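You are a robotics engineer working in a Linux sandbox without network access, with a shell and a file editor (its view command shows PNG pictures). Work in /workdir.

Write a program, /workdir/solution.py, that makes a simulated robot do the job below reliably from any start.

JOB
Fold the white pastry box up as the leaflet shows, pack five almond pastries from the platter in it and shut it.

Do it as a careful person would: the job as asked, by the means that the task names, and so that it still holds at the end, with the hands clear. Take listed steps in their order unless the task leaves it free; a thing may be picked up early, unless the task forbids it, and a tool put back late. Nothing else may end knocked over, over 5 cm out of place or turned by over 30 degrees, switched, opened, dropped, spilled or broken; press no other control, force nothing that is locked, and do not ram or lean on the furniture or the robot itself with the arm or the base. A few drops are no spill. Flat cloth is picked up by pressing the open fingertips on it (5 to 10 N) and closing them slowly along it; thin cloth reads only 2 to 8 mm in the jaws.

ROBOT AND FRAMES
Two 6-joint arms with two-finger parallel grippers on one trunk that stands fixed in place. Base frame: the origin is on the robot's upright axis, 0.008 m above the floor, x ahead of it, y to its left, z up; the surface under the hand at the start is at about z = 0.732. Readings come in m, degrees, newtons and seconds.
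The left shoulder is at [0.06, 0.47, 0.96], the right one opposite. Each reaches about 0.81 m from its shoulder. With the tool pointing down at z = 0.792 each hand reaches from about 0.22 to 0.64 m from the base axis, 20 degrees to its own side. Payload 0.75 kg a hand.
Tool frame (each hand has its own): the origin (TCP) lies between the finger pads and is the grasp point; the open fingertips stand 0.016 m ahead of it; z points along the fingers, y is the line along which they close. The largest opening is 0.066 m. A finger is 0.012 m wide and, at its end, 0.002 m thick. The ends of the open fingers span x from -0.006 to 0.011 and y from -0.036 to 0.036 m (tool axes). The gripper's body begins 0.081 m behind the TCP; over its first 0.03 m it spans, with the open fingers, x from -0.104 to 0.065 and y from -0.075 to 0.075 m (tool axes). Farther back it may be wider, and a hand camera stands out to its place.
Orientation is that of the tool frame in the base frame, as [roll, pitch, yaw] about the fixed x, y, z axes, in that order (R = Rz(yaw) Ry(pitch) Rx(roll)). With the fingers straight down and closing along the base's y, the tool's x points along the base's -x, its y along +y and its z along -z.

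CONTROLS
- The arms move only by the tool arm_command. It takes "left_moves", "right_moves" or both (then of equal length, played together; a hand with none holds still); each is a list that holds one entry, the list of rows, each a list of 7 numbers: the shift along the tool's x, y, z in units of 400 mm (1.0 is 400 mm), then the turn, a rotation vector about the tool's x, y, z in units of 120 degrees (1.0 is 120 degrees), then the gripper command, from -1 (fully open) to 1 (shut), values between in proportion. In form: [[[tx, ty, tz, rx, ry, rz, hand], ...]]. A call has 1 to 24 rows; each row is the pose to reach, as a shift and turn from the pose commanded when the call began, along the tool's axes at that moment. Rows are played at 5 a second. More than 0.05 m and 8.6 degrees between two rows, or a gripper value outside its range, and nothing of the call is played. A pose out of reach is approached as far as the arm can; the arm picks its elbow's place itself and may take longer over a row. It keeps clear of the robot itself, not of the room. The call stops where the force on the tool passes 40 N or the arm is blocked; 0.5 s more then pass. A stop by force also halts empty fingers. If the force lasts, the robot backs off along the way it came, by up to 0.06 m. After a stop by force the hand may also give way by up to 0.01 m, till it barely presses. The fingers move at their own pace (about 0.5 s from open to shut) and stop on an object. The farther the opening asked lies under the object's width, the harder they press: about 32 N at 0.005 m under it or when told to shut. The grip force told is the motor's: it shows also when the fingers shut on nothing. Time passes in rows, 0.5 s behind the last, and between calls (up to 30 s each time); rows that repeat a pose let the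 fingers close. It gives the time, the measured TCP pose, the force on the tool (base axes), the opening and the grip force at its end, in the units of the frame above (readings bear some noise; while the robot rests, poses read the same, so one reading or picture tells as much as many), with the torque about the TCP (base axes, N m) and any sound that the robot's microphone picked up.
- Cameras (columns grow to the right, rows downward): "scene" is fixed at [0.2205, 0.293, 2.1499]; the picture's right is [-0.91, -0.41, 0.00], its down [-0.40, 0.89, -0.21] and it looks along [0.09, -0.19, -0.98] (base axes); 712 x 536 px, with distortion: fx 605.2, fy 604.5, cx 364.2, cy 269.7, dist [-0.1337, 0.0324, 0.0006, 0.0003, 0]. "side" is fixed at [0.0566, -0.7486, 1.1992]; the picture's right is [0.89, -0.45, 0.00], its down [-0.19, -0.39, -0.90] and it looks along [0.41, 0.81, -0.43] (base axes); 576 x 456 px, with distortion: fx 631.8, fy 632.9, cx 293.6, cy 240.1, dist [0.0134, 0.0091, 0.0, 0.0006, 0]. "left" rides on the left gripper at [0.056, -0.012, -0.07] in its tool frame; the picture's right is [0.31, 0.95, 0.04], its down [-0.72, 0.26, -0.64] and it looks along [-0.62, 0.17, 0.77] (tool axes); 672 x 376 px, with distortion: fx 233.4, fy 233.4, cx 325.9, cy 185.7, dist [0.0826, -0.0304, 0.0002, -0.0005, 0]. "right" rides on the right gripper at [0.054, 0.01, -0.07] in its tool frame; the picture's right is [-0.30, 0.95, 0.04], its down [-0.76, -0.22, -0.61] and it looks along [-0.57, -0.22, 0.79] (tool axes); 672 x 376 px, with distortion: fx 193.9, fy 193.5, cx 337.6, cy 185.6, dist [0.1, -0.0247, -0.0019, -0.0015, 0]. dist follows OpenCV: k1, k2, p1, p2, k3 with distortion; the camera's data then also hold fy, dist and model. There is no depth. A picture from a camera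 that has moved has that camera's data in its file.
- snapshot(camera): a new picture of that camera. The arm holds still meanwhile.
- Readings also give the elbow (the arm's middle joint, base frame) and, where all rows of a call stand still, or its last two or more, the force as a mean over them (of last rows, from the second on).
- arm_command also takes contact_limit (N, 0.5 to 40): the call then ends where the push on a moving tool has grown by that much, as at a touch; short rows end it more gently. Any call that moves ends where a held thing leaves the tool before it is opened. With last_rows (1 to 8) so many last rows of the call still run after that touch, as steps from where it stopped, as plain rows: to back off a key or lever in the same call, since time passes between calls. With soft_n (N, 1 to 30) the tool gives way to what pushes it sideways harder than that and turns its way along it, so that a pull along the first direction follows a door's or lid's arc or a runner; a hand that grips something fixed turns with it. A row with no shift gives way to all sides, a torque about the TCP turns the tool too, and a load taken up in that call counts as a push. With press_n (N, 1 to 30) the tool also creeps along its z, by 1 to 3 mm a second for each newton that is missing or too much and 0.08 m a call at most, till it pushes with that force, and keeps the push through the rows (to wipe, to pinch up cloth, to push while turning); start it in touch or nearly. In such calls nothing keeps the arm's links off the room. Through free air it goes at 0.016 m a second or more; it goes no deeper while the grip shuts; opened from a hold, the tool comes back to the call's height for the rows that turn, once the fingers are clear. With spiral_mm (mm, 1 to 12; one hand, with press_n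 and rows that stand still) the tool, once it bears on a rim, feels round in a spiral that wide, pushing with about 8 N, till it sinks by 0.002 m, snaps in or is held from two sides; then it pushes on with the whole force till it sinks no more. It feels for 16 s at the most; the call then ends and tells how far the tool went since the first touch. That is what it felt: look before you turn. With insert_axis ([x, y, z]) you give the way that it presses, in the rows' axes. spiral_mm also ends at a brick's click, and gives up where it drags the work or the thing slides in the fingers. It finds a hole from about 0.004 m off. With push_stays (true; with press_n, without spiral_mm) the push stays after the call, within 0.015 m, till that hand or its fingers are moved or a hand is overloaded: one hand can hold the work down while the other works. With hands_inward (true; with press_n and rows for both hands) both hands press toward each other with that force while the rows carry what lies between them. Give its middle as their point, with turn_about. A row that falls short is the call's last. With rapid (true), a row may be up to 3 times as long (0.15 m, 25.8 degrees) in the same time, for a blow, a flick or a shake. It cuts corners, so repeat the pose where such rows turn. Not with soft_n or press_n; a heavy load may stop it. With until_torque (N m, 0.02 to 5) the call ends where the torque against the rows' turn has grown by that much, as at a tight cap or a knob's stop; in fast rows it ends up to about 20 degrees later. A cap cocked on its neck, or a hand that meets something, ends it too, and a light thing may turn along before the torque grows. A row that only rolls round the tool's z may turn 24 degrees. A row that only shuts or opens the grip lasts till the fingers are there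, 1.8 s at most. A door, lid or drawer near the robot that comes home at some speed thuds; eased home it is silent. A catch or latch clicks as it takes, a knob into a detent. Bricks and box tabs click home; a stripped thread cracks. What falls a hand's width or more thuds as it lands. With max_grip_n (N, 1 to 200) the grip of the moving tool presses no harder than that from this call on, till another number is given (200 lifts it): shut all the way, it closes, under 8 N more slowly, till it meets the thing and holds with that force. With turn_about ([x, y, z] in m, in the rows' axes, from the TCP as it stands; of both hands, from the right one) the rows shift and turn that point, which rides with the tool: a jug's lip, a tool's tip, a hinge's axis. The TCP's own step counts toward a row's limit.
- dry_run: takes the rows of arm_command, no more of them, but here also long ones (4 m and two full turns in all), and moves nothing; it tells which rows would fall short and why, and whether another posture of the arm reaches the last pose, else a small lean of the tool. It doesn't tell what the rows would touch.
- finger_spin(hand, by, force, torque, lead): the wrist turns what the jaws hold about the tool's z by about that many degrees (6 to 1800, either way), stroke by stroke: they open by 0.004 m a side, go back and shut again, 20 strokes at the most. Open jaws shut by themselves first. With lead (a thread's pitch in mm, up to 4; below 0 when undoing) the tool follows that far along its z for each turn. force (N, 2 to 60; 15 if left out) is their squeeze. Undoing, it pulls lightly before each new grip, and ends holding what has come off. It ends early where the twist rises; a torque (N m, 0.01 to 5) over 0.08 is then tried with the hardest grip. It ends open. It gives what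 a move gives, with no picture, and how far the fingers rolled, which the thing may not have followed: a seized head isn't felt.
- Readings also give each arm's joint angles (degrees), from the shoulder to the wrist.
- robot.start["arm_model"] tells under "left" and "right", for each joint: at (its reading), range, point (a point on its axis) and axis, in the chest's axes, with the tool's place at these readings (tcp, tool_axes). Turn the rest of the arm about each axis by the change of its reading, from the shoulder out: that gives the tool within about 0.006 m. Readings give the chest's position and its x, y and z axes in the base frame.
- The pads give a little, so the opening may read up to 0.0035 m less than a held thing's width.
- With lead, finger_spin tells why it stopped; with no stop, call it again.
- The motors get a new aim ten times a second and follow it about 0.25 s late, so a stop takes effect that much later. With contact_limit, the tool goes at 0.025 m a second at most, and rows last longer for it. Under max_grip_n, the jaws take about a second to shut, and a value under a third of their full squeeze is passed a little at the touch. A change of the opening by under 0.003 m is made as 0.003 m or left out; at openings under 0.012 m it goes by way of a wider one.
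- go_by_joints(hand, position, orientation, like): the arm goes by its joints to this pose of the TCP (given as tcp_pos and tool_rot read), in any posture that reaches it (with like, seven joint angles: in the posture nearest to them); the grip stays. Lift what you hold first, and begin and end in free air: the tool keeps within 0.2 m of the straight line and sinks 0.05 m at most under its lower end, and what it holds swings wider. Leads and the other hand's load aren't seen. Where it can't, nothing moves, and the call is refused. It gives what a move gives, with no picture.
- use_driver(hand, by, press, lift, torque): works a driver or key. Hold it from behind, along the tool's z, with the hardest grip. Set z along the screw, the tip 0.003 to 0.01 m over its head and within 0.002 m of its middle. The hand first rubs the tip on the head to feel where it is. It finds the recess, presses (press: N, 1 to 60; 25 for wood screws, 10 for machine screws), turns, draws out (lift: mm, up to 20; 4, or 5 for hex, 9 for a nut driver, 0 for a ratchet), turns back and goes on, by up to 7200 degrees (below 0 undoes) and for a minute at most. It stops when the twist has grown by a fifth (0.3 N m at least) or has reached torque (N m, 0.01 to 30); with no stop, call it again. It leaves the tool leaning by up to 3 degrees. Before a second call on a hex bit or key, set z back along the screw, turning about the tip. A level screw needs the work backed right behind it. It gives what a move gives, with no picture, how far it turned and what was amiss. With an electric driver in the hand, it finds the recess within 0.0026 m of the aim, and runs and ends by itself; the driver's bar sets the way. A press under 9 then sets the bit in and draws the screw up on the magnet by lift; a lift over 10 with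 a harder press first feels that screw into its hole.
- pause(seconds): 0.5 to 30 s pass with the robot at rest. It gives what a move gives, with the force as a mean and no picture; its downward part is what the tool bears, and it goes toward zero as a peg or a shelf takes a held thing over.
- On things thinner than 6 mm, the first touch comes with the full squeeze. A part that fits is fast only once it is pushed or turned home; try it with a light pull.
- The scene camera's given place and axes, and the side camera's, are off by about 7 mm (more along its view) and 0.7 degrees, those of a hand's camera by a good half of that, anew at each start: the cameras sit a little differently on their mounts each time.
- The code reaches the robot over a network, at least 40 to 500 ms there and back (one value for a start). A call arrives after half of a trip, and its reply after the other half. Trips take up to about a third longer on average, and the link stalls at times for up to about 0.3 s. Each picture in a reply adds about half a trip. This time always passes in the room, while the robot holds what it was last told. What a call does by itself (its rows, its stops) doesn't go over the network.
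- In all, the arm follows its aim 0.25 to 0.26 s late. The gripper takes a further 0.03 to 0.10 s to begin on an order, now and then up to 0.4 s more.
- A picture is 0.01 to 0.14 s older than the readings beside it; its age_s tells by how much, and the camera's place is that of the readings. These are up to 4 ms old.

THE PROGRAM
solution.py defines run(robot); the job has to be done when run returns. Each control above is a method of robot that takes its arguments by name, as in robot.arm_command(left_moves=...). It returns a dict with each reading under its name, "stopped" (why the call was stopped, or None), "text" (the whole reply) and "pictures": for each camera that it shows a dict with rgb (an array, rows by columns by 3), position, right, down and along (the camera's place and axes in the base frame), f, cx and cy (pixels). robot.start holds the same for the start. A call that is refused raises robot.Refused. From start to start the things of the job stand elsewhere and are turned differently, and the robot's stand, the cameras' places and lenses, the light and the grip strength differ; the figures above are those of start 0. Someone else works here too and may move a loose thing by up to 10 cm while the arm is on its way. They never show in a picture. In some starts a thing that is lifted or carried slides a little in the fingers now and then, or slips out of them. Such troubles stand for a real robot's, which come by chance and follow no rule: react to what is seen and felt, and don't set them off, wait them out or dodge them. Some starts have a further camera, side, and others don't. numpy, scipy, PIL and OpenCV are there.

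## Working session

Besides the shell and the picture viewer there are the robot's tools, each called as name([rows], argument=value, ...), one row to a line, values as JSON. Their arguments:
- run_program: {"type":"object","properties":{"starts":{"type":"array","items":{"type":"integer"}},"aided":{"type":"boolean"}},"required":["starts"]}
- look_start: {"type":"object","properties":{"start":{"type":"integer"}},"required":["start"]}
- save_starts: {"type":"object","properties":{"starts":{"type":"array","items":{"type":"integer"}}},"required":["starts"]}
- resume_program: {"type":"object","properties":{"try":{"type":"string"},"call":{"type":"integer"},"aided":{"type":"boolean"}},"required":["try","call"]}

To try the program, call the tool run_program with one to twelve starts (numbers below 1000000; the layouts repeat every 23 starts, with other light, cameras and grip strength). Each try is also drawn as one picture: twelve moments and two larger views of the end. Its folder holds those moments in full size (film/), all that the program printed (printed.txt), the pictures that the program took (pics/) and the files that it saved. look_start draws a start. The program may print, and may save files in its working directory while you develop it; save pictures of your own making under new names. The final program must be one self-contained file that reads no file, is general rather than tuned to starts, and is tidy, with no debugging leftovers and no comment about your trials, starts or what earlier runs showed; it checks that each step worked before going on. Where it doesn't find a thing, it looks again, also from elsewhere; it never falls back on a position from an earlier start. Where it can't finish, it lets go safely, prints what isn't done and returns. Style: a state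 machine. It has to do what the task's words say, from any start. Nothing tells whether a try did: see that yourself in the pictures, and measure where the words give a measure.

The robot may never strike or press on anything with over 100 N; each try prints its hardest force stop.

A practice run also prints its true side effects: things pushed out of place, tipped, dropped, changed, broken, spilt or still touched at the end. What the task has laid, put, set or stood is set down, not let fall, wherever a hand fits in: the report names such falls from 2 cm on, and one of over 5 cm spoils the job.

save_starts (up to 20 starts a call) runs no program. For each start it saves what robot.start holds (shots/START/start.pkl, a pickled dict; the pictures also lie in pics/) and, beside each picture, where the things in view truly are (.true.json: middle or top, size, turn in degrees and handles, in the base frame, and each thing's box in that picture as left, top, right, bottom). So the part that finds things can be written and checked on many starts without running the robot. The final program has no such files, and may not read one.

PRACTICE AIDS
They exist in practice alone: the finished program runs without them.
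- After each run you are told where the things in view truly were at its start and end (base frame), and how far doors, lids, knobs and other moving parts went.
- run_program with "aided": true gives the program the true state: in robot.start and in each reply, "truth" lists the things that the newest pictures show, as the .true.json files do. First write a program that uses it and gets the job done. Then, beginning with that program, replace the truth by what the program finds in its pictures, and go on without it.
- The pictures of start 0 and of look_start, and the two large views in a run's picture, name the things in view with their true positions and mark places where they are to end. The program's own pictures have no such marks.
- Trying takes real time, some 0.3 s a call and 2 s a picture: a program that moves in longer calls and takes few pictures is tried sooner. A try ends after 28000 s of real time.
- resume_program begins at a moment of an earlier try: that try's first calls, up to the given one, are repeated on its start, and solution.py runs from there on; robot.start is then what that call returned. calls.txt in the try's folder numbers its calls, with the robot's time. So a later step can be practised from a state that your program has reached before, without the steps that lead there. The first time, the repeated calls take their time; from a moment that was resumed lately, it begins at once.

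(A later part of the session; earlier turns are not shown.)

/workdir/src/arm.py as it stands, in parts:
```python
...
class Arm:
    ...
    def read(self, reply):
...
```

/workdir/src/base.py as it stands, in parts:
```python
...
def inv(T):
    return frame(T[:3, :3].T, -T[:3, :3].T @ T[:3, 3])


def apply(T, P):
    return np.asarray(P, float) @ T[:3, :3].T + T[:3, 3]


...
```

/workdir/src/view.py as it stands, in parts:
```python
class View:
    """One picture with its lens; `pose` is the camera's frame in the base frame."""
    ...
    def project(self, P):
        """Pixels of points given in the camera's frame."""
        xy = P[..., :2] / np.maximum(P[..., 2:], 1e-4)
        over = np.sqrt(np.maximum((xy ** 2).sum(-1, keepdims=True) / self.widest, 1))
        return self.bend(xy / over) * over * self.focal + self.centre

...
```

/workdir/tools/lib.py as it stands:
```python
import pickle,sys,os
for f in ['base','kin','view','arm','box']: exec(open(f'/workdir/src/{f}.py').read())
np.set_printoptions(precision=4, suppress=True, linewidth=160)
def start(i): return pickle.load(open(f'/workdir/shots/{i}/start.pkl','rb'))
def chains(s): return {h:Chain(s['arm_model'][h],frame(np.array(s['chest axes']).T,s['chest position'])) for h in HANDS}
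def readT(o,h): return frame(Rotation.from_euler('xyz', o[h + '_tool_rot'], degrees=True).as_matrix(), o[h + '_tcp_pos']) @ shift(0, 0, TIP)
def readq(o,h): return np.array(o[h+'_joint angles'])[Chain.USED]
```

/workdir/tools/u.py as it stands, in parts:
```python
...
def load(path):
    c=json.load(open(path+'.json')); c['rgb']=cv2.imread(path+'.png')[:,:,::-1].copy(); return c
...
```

```bash
cd /workdir && cat > /tmp/a.py <<'E'
exec(open('/workdir/tools/lib.py').read())
import json,glob
B=pickle.load(open('/workdir/tools/boxes.pkl','rb'))
for i in range(12):
    T=B[i]; d=[]
    for f in glob.glob(f'/workdir/shots/{i}/pics/*.true.json'):
        e=json.load(open(f)); d+=e if isinstance(e,list) else e['things']
    ps=np.unique(np.array([t.get('centre') for t in d if t['name'].startswith('almond')]),axis=0)
    print(i, T[:3,3].round(3), round(np.degrees(np.arctan2(T[1,0],T[0,0]))), len(ps), 'past v',apply(inv(T),ps)[:,1].max().round(3) if len(ps) else 0, 'R reach',np.hypot(ps[:,0]-.06,ps[:,1]+.47).max().round(2) if len(ps) else 0, 'box R',np.hypot(T[0,3]-.06,T[1,3]+.47).round(2),'L',np.hypot(T[0,3]-.06,T[1,3]-.47).round(2), 'side' in start(i)['pictures'])
log=pickle.load(open('runs/020_start0/log.pkl','rb')); ims=[]
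for d,T,g in log:
    v=View.__new__(View); v.__dict__=d; im=v.rgb.copy(); im=(255*(im/255)**.5).astype(np.uint8)
    c=v.project(apply(inv(v.pose)@T,[0,0,-.1])).astype(int); s=2
    im=cv2.resize(im,None,fx=s,fy=s)
    for p in [(0,0,0),(.065,0,-.097),(-.104,0,-.097),(0,.075,-.097),(0,-.075,-.097),(0,0,-.127),(0.054,.01,-.086)]:
        cv2.circle(im,tuple((v.project(apply(inv(v.pose)@T,p))*s).astype(int).tolist()),3,(255,0,0) if p[0]>=0 else (0,0,255),-1)
    im=np.pad(im,((400,400),(400,400),(0,0))); ims.append(im[c[1]*s+400-330:c[1]*s+400+230,c[0]*s+400-300:c[0]*s+400+300])
cv2.imwrite('/tmp/g.png',np.vstack([np.hstack(ims[:2]),np.hstack(ims[2:])])[...,::-1])
E
python3 /tmp/a.py
```

```text
0 [0.383 0.141 0.733] 4 5 past v -0.357 R reach 0.62 box R 0.69 L 0.46 True
1 [0.389 0.234 0.751] 9 5 past v -0.292 R reach 0.66 box R 0.78 L 0.41 True
2 [0.411 0.2   0.741] -1 5 past v -0.305 R reach 0.61 box R 0.76 L 0.44 True
3 [0.468 0.231 0.737] 21 5 past v -0.284 R reach 0.61 box R 0.81 L 0.47 True
4 [0.452 0.27  0.733] 10 5 past v -0.355 R reach 0.66 box R 0.84 L 0.44 True
5 [0.445 0.221 0.751] -2 5 past v -0.296 R reach 0.54 box R 0.79 L 0.46 True
6 [0.418 0.187 0.738] 16 5 past v -0.274 R reach 0.6 box R 0.75 L 0.46 True
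7 [0.444 0.232 0.741] 12 5 past v -0.366 R reach 0.69 box R 0.8 L 0.45 True
8 [0.39  0.177 0.749] 17 5 past v -0.278 R reach 0.6 box R 0.73 L 0.44 True
9 [0.339 0.092 0.748] 8 5 past v -0.307 R reach 0.57 box R 0.63 L 0.47 True
10 [0.438 0.107 0.743] 5 5 past v -0.328 R reach 0.57 box R 0.69 L 0.52 True
11 [0.401 0.174 0.734] 5 5 past v -0.232 R reach 0.7 box R 0.73 L 0.45 True
```

View /tmp/g.png

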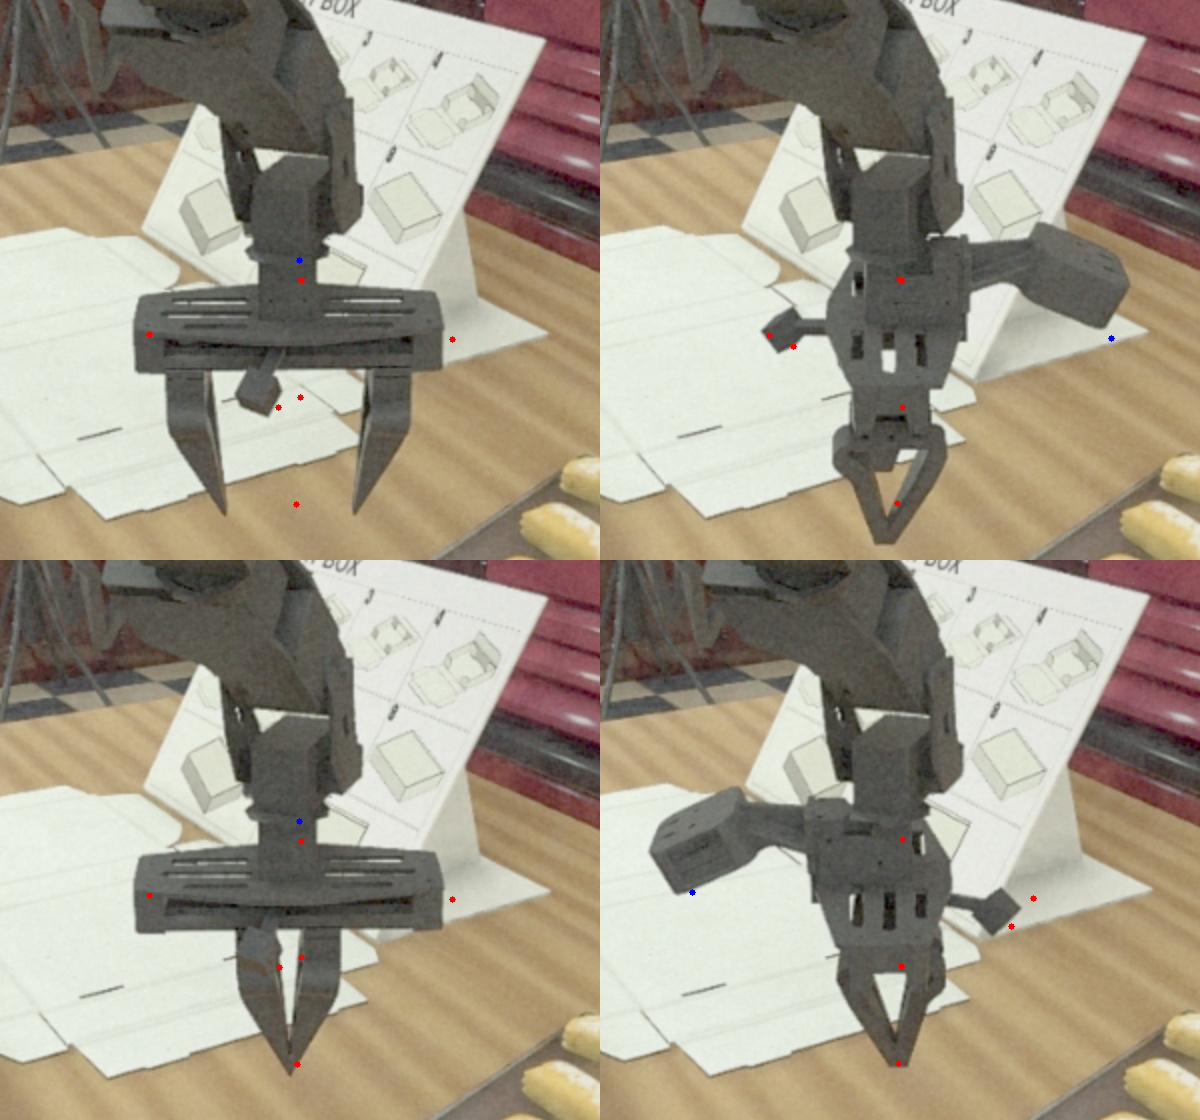

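```bash
cd /workdir && cat tools/fit0.py tools/cal.py tools/fing.py; sed -n '/^def run/,$p' runs/004_start2/solution.py
```

```text
exec(open('/workdir/tools/lib.py').read())
half=np.array([(0,-195.1),(45,-195.1),(45,-198.2),(78,-198.2),(78,-195.1),(106.4,-195.1),(108.9,-148),(113.5,-148.6),(149,-148.6),(159.2,-130),(159.2,-88.2),(161.1,-88.2),(161.1,88.2),(159.2,88.2),(159.2,126),(149,144.4),(113.5,144.4),(108,146.4),(118,149.5),(128,158),(138.2,171.9),(148.5,191.2),(148.5,291.7),(108.3,307.2),(108.3,314),(102.1,316),(91,355.3),(0,355.3)])/1000
def pts():
    P=[];N=[];I=[];S=[]
    for i,(a,b) in enumerate(zip(half[:-1],half[1:])):
        L=np.linalg.norm(b-a)
        if L<0.008: continue
        t=(b-a)/L; n=vec(t[1],-t[0])
        for s in np.linspace(0.003,L-0.003,max(2,int(L/0.004))):
            for m in (1,-1):
                p=a+t*s; P.append([m*p[0],p[1],0.0015]); N.append([m*n[0],n[1],0]); I.append(i); S.append(s/L)
    return map(np.array,(P,N,I,S))
P,N,I,S=pts()
def fit(v,X,radii=(30,20,12,8,5,3,3)):
    blue=cv2.GaussianBlur(v.rgb[...,2],(0,0),0.7); dark=cv2.dilate((cv2.erode((v.rgb.max(-1)<75).astype(np.uint8),np.ones((5,5)))),np.ones((13,13))).astype(np.float32)
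    for r in radii:
        uv=v.project(apply(X,P)); tt=v.project(apply(X,P+1e-4*np.cross(UP,N)))-uv; nn=v.project(apply(X,P+1e-4*N))-uv
        n=np.stack([tt[:,1],-tt[:,0]],1); n/=np.linalg.norm(n,axis=1,keepdims=True)+1e-12; n*=np.sign((n*nn).sum(1))[:,None]
        s=np.arange(-r-1,r+1.01,0.25); G=uv[:,None]+n[:,None]*s[None,:,None]
        b=sample(blue,G); g=(b[:,:-8]-b[:,8:])*(sample(dark,G[:,4:-4])<0.1)*v.inside(G[:,4:-4]); s=s[4:-4]
        k=g.argmax(1); gm=g.max(1); ok=gm>20
        w=np.clip(g-0.6*gm[:,None],0,None)*(np.abs(s[None]-s[k][:,None])<2); off=(w*s).sum(1)/(w.sum(1)+1e-9)
        tgt=uv+n*off[:,None]
        D=lambda x:frame(Rotation.from_rotvec(x[:3]).as_matrix(),x[3:])
        f=lambda x:np.r_[((v.project(apply(D(x)@X,P[ok]))-tgt[ok])*n[ok]).sum(1),x[:3]*30,x[3:]*200]
        o=optimize.least_squares(f,np.zeros(6),loss='cauchy',f_scale=max(0.7,r/6),x_scale=0.01)
        X=D(o.x)@X
    res=o.fun[:-6]; mm=-res/((n*nn).sum(1)[ok]*10)
    return X,ok,res,mm
if __name__=='__main__':
    Bs=pickle.load(open('tools/boxes.pkl','rb'))
    L=pickle.load(open('runs/003_start2/log.pkl','rb'))
    items=[(l['pic'],Bs[2],l['o']) for l in L if l.get('cam')=='left'][:14]+[(start(i)['pictures']['left'],Bs[i],start(i)) for i in range(12)]
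    acc=[]
    for pic,B,o in items:
        v=View(pic); X,ok,res,mm=fit(v,inv(v.pose)@B)
        T=readT(o,'left'); Tt=B@inv(X)@inv(v.pose)@T; E=inv(T)@Tt
        print(readq(o,'left'),ok.sum(),np.median(abs(res)).round(2),'world',((Tt[:3,3]-T[:3,3])*1000).round(1),rotvec(Tt[:3,:3]@T[:3,:3].T).round(1),'tool',(E[:3,3]*1000).round(1),rotvec(E[:3,:3]).round(1))
        if np.median(abs(res))<0.7: acc.append(np.c_[I[ok],S[ok],mm])
    acc=np.vstack(acc)
    for i in np.unique(I):
        a=acc[acc[:,0]==i]; print(half[i]*1000,half[i+1]*1000,[np.median(a[(a[:,1]>=lo)&(a[:,1]<=lo+.4),2]).round(1).item() for lo in(0,.3,.6)])
exec(open('/workdir/tools/lib.py').read())
allv=pickle.load(open('/tmp/allv.pkl','rb')); Bs=pickle.load(open('tools/boxes.pkl','rb'))
D=lambda x:frame(Rotation.from_rotvec(x[:3],degrees=True).as_matrix(),x[3:]/1000)
def grav(c,q):
    Ls=c.links(q); ax=[T[:3,:3]@a for T,a in zip(Ls,c.axes)]; pt=[apply(T,p) for T,p in zip(Ls,c.points)]
    tip=Ls[-1]@c.home
    ms=[(1,0.8,(pt[1]+2*pt[2])/3),(2,0.73,(pt[2]+pt[4])/2),(4,0.8,apply(tip,[0,0,-0.12]))]
    return np.array([sum(np.cross(p-pt[j],-9.81*m*UP)@ax[j] for k,m,p in ms if k>=j) for j in range(6)])
if __name__=='__main__':
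  for (st,h),V in allv.items():
    c=chains(start(st))[h]; V=[x for x in V if x['tag']=='view']
    for x in V: x['g']=grav(c,x['q'])
    dq=np.diff([x['q']-x['lag'] for x in V],axis=0); lag=np.array([x['lag'] for x in V])[1:]; g=np.array([x['g'] for x in V])[1:]
    print(st,h,' | '.join(f"{np.median(lag[dq[:,j]>0,j]):.2f} {np.median(lag[dq[:,j]<0,j]):.2f}" for j in range(6)))
    if h=='right': continue
    V=[x for x in V if x['res']<0.2 and x['n']>100]
    for name,use in (('off',[]),('off+grav',['g']),('off+lag',['l']),('off+grav+lag',['g','l']),('off+g+sign',['g','s'])):
        def f(p,raw=False):
            r=[];e=[]
            for x in V:
                q=x['q']+p[:6]+p[18:24]*x['g']*('g' in use)+p[24:30]*(np.tanh(x['lag']/0.15)*('l' in use)+np.tanh(x['g']/0.05)*('s' in use))
                T=c.forward(q)@inv(c.forward(x['q']))@x['T']
                X=inv(T@D(p[6:12])@x['cam'])@Bs[st]@D(p[12:18])
                a=apply(X,x['pts'][::8]);b=apply(x['X'],x['pts'][::8])
                r.append(((a/np.linalg.norm(a,axis=1)[:,None]-b/np.linalg.norm(b,axis=1)[:,None])*200/np.sqrt(len(a))).ravel())
                E=x['cam']@X@inv(x['X'])@inv(x['cam']); e.append(np.r_[E[:3,3]*1000,rotvec(E[:3,:3])])
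            if raw: return np.array(e)
            return np.r_[np.concatenate(r),0.3*p/np.r_[[3]*6,[.3]*3,[4]*3,.05,.05,.2,.5,.5,.5,[1]*12]]
        o=optimize.least_squares(f,np.zeros(30)); p=o.x
        print('  ',name,len(V),f(p,True).std(0).round(2),'off',p[:6].round(1),'cam',p[6:12].round(1),'box',p[12:18].round(1),'g',p[19:23].round(2),'l',p[24:30].round(2))
exec(open('/workdir/tools/lib.py').read())
L=pickle.load(open('runs/003_start2/log.pkl','rb'))
it=[(l['pic'],l['o'],'left') for l in L if l.get('cam')=='left']
groups=[[it[12],it[21],it[9]]]+[[(start(i)['pictures'][h],start(i),h)] for i in range(12) for h in HANDS if (i,h)!=(2,'left')]
def model(m,g):
    xa,xb,y0,t,d1x,d1y,d2x,d2y=m
    P=[];Tn=[];S=[]
    for sg in(-1,1):
        f=vec(1,sg,1)
        A=vec(xa,g/2+y0,0);B=vec(xb,g/2+y0,0);Ao=vec(xa,g/2+y0+t,0)
        for a,b,n,side in((Ao+0.028*vec(d1x,d1y,-1),Ao+0.002*vec(d1x,d1y,-1),14,1),(A+(B-A)*.2,A+(B-A)*.8,7,1),(B+0.002*vec(d2x,d2y,-1),B+0.03*vec(d2x,d2y,-1),14,1)):
            for s in np.linspace(0,1,n): P.append((a+(b-a)*s)*f);Tn.append(unit(b-a)*f*sg)
    return np.array(P),np.array(Tn)
D=lambda x:frame(Rotation.from_rotvec(x[:3]).as_matrix(),x[3:])
m=vec(0.005,-0.005,0,0.002,0.25,0.5,-0.25,0.05); E=np.zeros((len(groups),6))
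data=[]
for gi,G in enumerate(groups):
    for pic,o,h in G:
        v=View(pic); X=inv(v.pose)@readT(o,h); g=o[h+'_finger_gap']; lum=cv2.GaussianBlur(v.rgb[...,0],(0,0),0.7)
        data.append((gi,v,X,g,lum))
def edges(v,X,g,lum,r):
    P,Tn=model(m,g); uv=v.project(apply(X,P)); tt=v.project(apply(X,P+1e-4*Tn))-uv
    n=np.stack([-tt[:,1],tt[:,0]],1); n/=np.linalg.norm(n,axis=1,keepdims=True)
    if r==0: return (np.minimum(sample(lum,uv+3*n),130)-np.minimum(sample(lum,uv-3*n),130)).sum()
    s=np.arange(-r-1,r+1.01,0.25); G=uv[:,None]+n[:,None]*s[None,:,None]
    b=sample(lum,G); gg=-(b[:,:-8]-b[:,8:]); s=s[4:-4]; k=gg.argmax(1); gm=gg.max(1)
    w=np.clip(gg-0.6*gm[:,None],0,None)*(np.abs(s[None]-s[k][:,None])<2); off=(w*s).sum(1)/(w.sum(1)+1e-9)
    return uv+n*off[:,None],n,gm>15
for gi,v,X,g,lum in data:
    c=[(edges(v,shift(x,y,0)@X,g,lum,0),x,y) for x in np.arange(-.008,.0081,.001) for y in np.arange(-.008,.0081,.001)]
    E[gi,3:5]=max(c)[1:]
for r in(8,5,3,2):
    obs=[edges(v,D(E[gi])@X,g,lum,r) for gi,v,X,g,lum in data]
    def f(x):
        mm=x[:8];EE=x[8:].reshape(-1,6); c={}
        return np.concatenate([((v.project(apply(D(EE[gi])@X,c[g] if g in c else c.setdefault(g,model(mm,g)[0])))-t)*n).sum(1)[ok] for (gi,v,X,g,lum),(t,n,ok) in zip(data,obs)]+[(EE*0.5/vec(.004,.004,.004,.003,.003,.004)).ravel()])
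    o=optimize.least_squares(f,np.r_[m,E.ravel()],loss='soft_l1',f_scale=1,x_scale='jac',max_nfev=12)
    m=o.x[:8];E=o.x[8:].reshape(-1,6); print(m*1000,np.median(abs(o.fun)))
E[:,:3]=np.degrees(E[:,:3]);E[:,3:]*=1000
print(E[:6].round(2),E.mean(0),E.std(0))
def run(robot):
    d=Dev(robot); B=d.box()
    rng=np.random.default_rng(0)
    try:
      for h in HANDS:
        d.joints(h,frame(DOWN,d.read(h)[:3,3]+vec(0.01,0,0.01)))
        cam=inv(d.read(h,robot.start))@View(robot.start['pictures'][h]).pose
        n=0
        while n<(20 if h=='left' else 10):
            R=turn([1,0,0],rng.uniform(-40,40)if h=='left' else rng.uniform(-10,70))@turn([0,1,0],rng.uniform(-40,30))@turn(UP,rng.uniform(-150,150))@DOWN
            p=vec(rng.uniform(-.1,.05),rng.uniform(-.15,.3) if h=='left' else rng.uniform(-.3,-.1),rng.uniform(.09,.2))
            T=B@frame(R,p); q=d.chain[h].inverse(T)
            if d.chain[h].margin(T)<8 or q[4]<25 or abs(q[3])>80: continue
            C=frame(R,p)@cam; a=C[:3,2]-0.4*C[:3,1]; hit=C[:3,3]-a*C[2,3]/a[2]
            if a[2]>-0.6 or abs(hit[0])>0.1 or not -0.17<hit[1]<0.25: continue
            if min(d.chain[h].margin(t) for t,g in d.line(h,T))<3 or min(d.chain[h].inverse(t)[4] for t,g in d.line(h,T))<15 or abs(q[5]-d.chain[h].inverse(d.cmd[h])[5])>150: continue
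            d.go(h,T,tag='view'); d.snap(h,'view'); n+=1
        if h=='left':
            d.joints(h,B@frame(DOWN,(0,0,0.15)))
            T=B@frame(turn([0,1,0],10)@DOWN,(-0.1,-0.05,0.1))
            for g in(0.066,0.05,0.03,0.015,0.0): d.go(h,T,g); d.go(h,T,g); d.snap(h,'gap')
            for z in [0.04,0.02,0.015,0.01,0.005,0,-0.005,-0.01,-0.015,-0.01,-0.005,0,0.005,0.01,0.015,0.02,0.03]:
                d.go(h,B@frame(DOWN,(-0.10,-0.12,z)),0.0,tag=f'z{z}')
                if d.o['stopped']: break
                if z in(0.015,0.005,-0.005,-0.01,-0.015): d.snap(h,'press')
            d.go(h,B@frame(DOWN,(-0.10,-0.12,0.2)))
            d.go(h,frame(DOWN,(0.4,0.5,1.0)))
    finally: d.save()
```

```bash
cd /workdir && cat > /tmp/a.py <<'E'
exec(open('/workdir/tools/lib.py').read())
ims=[cv2.resize(np.asarray(start(i)['pictures']['scene']['rgb']),(474,357),interpolation=cv2.INTER_AREA) for i in range(12)]
cv2.imwrite('/tmp/g.png',np.vstack([np.hstack(ims[k:k+4]) for k in(0,4,8)])[...,::-1])
for i in range(12):
    p=start(i)['pictures']; print(i,[(k,p[k]['rgb'].shape[:2],round(p[k]['f'])) for k in p],np.round(p['scene']['position'],2))
E
python3 /tmp/a.py
```

```text
0 [('scene', (536, 712), 605), ('right', (376, 672), 194), ('left', (376, 672), 233), ('side', (456, 576), 632)] [0.22 0.29 2.15]
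1 [('scene', (536, 712), 550), ('right', (376, 672), 218), ('left', (376, 672), 192), ('side', (456, 576), 619)] [0.4  0.06 2.05]
2 [('scene', (536, 712), 665), ('right', (376, 672), 207), ('left', (376, 672), 254), ('side', (456, 576), 547)] [0.05 0.08 2.16]
3 [('scene', (536, 712), 658), ('right', (376, 672), 150), ('left', (376, 672), 234), ('side', (456, 576), 619)] [0.02 0.17 2.14]
4 [('scene', (536, 712), 678), ('right', (376, 672), 164), ('left', (376, 672), 186), ('side', (456, 576), 619)] [ 0.07 -0.08  1.97]
5 [('scene', (536, 712), 557), ('right', (376, 672), 172), ('left', (376, 672), 219), ('side', (456, 576), 576)] [0.18 0.39 1.83]
6 [('scene', (536, 712), 585), ('right', (376, 672), 215), ('left', (376, 672), 179), ('side', (456, 576), 634)] [ 0.26 -0.03  1.79]
7 [('scene', (536, 712), 547), ('right', (376, 672), 200), ('left', (376, 672), 168), ('side', (456, 576), 613)] [-0.08 -0.08  2.3 ]
8 [('scene', (536, 712), 524), ('right', (376, 672), 170), ('left', (376, 672), 154), ('side', (456, 576), 520)] [0.08 0.02 1.76]
9 [('scene', (536, 712), 538), ('right', (376, 672), 167), ('left', (376, 672), 182), ('side', (456, 576), 609)] [0.12 0.19 1.83]
10 [('scene', (536, 712), 547), ('right', (376, 672), 245), ('left', (376, 672), 238), ('side', (456, 576), 532)] [ 0.15 -0.11  1.75]
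11 [('scene', (536, 712), 598), ('right', (376, 672), 216), ('left', (376, 672), 155), ('side', (456, 576), 619)] [0.07 0.09 1.72]
```

View /tmp/g.png

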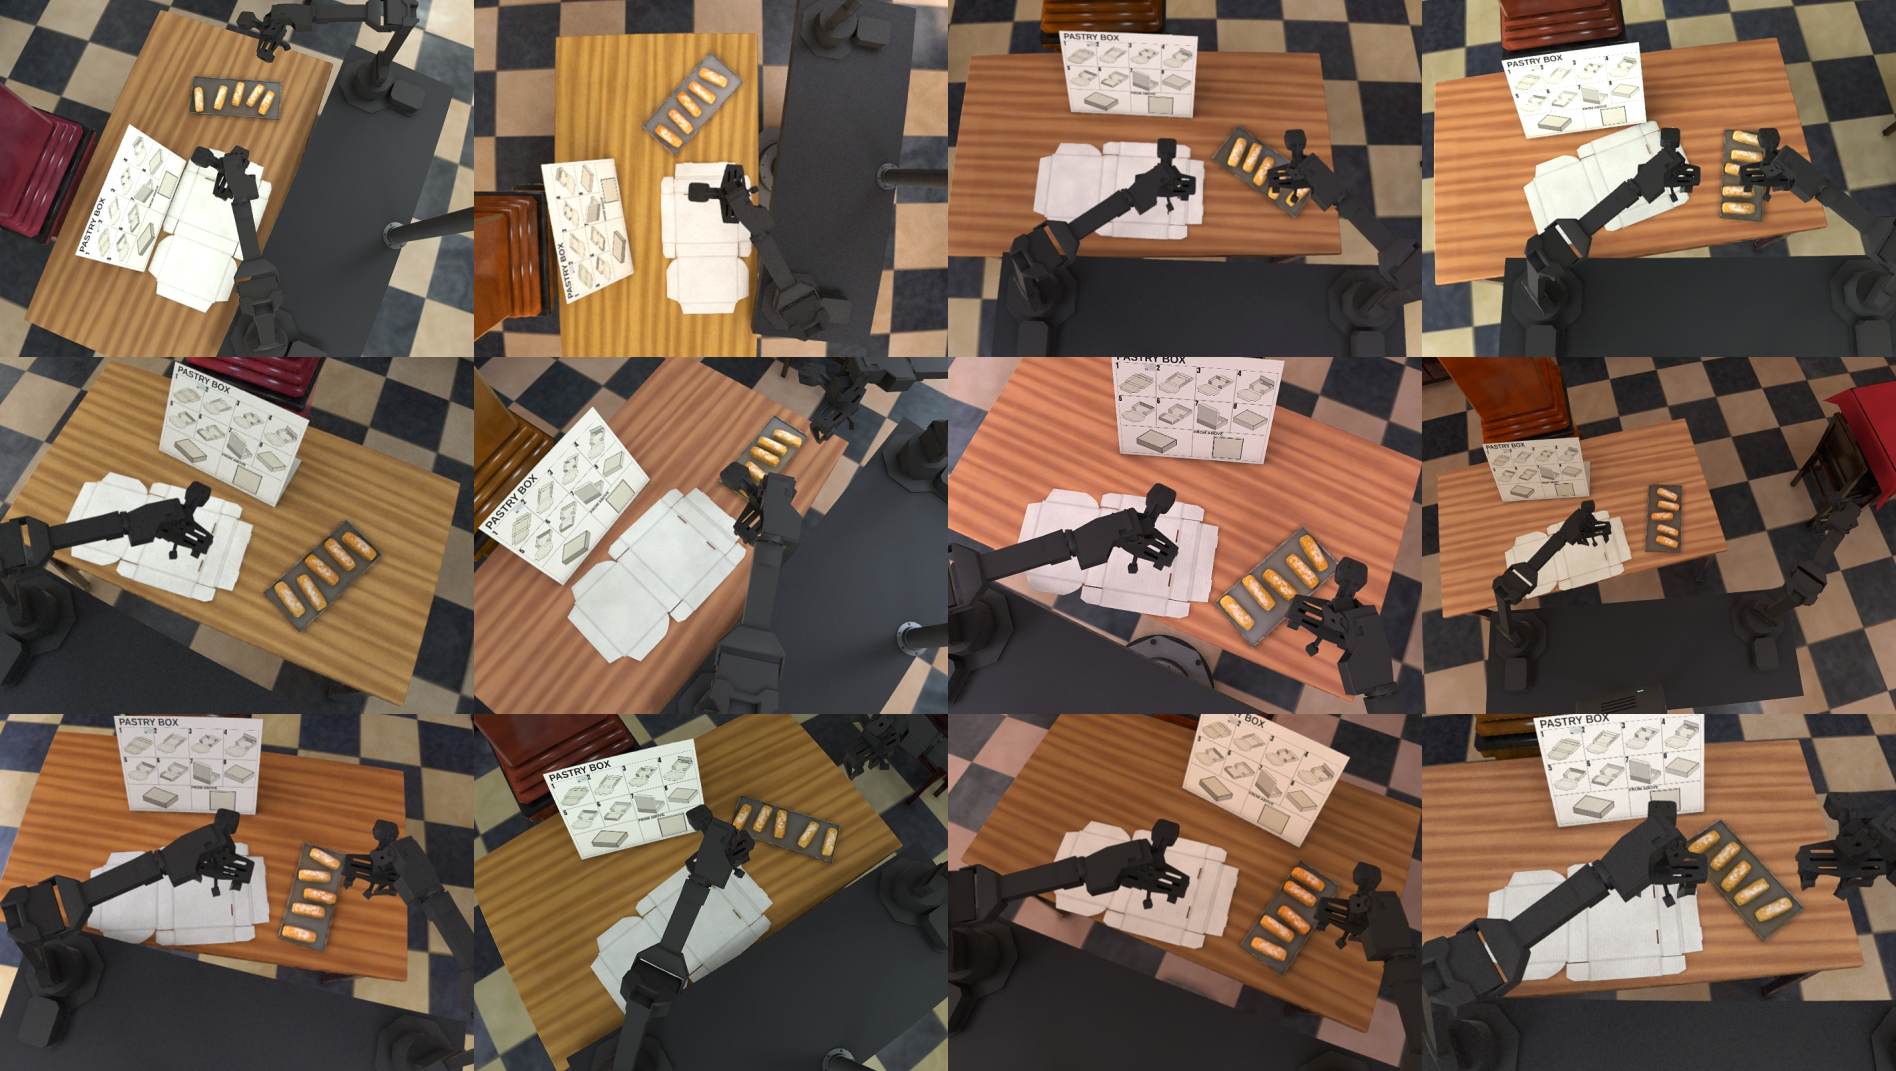

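```bash
cd /workdir && sed -e "s/if h=='right': continue/if h=='left': continue/" -e "s/(('off',\[\]).*)):/(('off',[]),):/" -e "s/x\['res'\]<0.2 and x\['n'\]>100/x['res']<0.25 and x['n']>80/" tools/cal.py > /tmp/c.py && python3 /tmp/c.py | cut -c1-190
```

```text
2 left -0.15 0.20 | 0.14 2.07 | -0.25 0.85 | -0.34 0.27 | -0.38 0.30 | -0.25 0.08
2 right -0.15 0.14 | 0.37 2.58 | -0.01 1.05 | -0.50 0.35 | -0.18 -0.14 | -0.32 0.55
   off 10 [0.83 0.39 0.48 0.09 0.17 0.1 ] off [ 1.8  0.3 -0.3 -3.7 -0.8 -4.2] cam [ 0.4  0.1 -0.   2.4 -2.4 -4.2] box [ 0.   0.   0.4 -0.  -0.5 -0. ] g [0. 0. 0. 0.] l [0. 0. 0. 0. 0. 0.]
6 left -0.12 0.22 | 0.18 1.82 | -0.03 0.71 | -0.22 0.33 | -0.23 0.22 | -0.32 0.26
6 right -0.15 0.12 | 0.11 2.66 | 0.19 1.30 | -0.50 -0.08 | -0.57 0.08 | -0.11 0.40
   off 10 [1.92 1.06 0.53 0.35 0.5  0.23] off [-0.5  0.2 -0.3  1.3  0.6 -2.8] cam [-0.2  0.2 -0.  -2.   2.3 -0.8] box [-0.  -0.  -0.1  0.2  0.3 -0.1] g [0. 0. 0. 0.] l [0. 0. 0. 0. 0. 0.]
9 left -0.23 0.14 | 0.19 2.25 | -0.46 1.06 | -0.21 0.32 | -0.51 0.39 | -0.38 0.31
9 right -0.12 0.14 | 0.09 1.91 | -0.24 0.57 | -0.44 -0.12 | -0.21 0.36 | -0.43 0.42
   off 10 [0.53 0.68 0.69 0.15 0.16 0.12] off [ 0.4  0.1 -0.5 -0.4  0.5 -1.2] cam [ 0.2 -0.2 -0.  -4.2  0.7 -0.2] box [-0.  -0.   0.3 -0.6 -1.2  0.2] g [0. 0. 0. 0.] l [0. 0. 0. 0. 0. 0.]
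```

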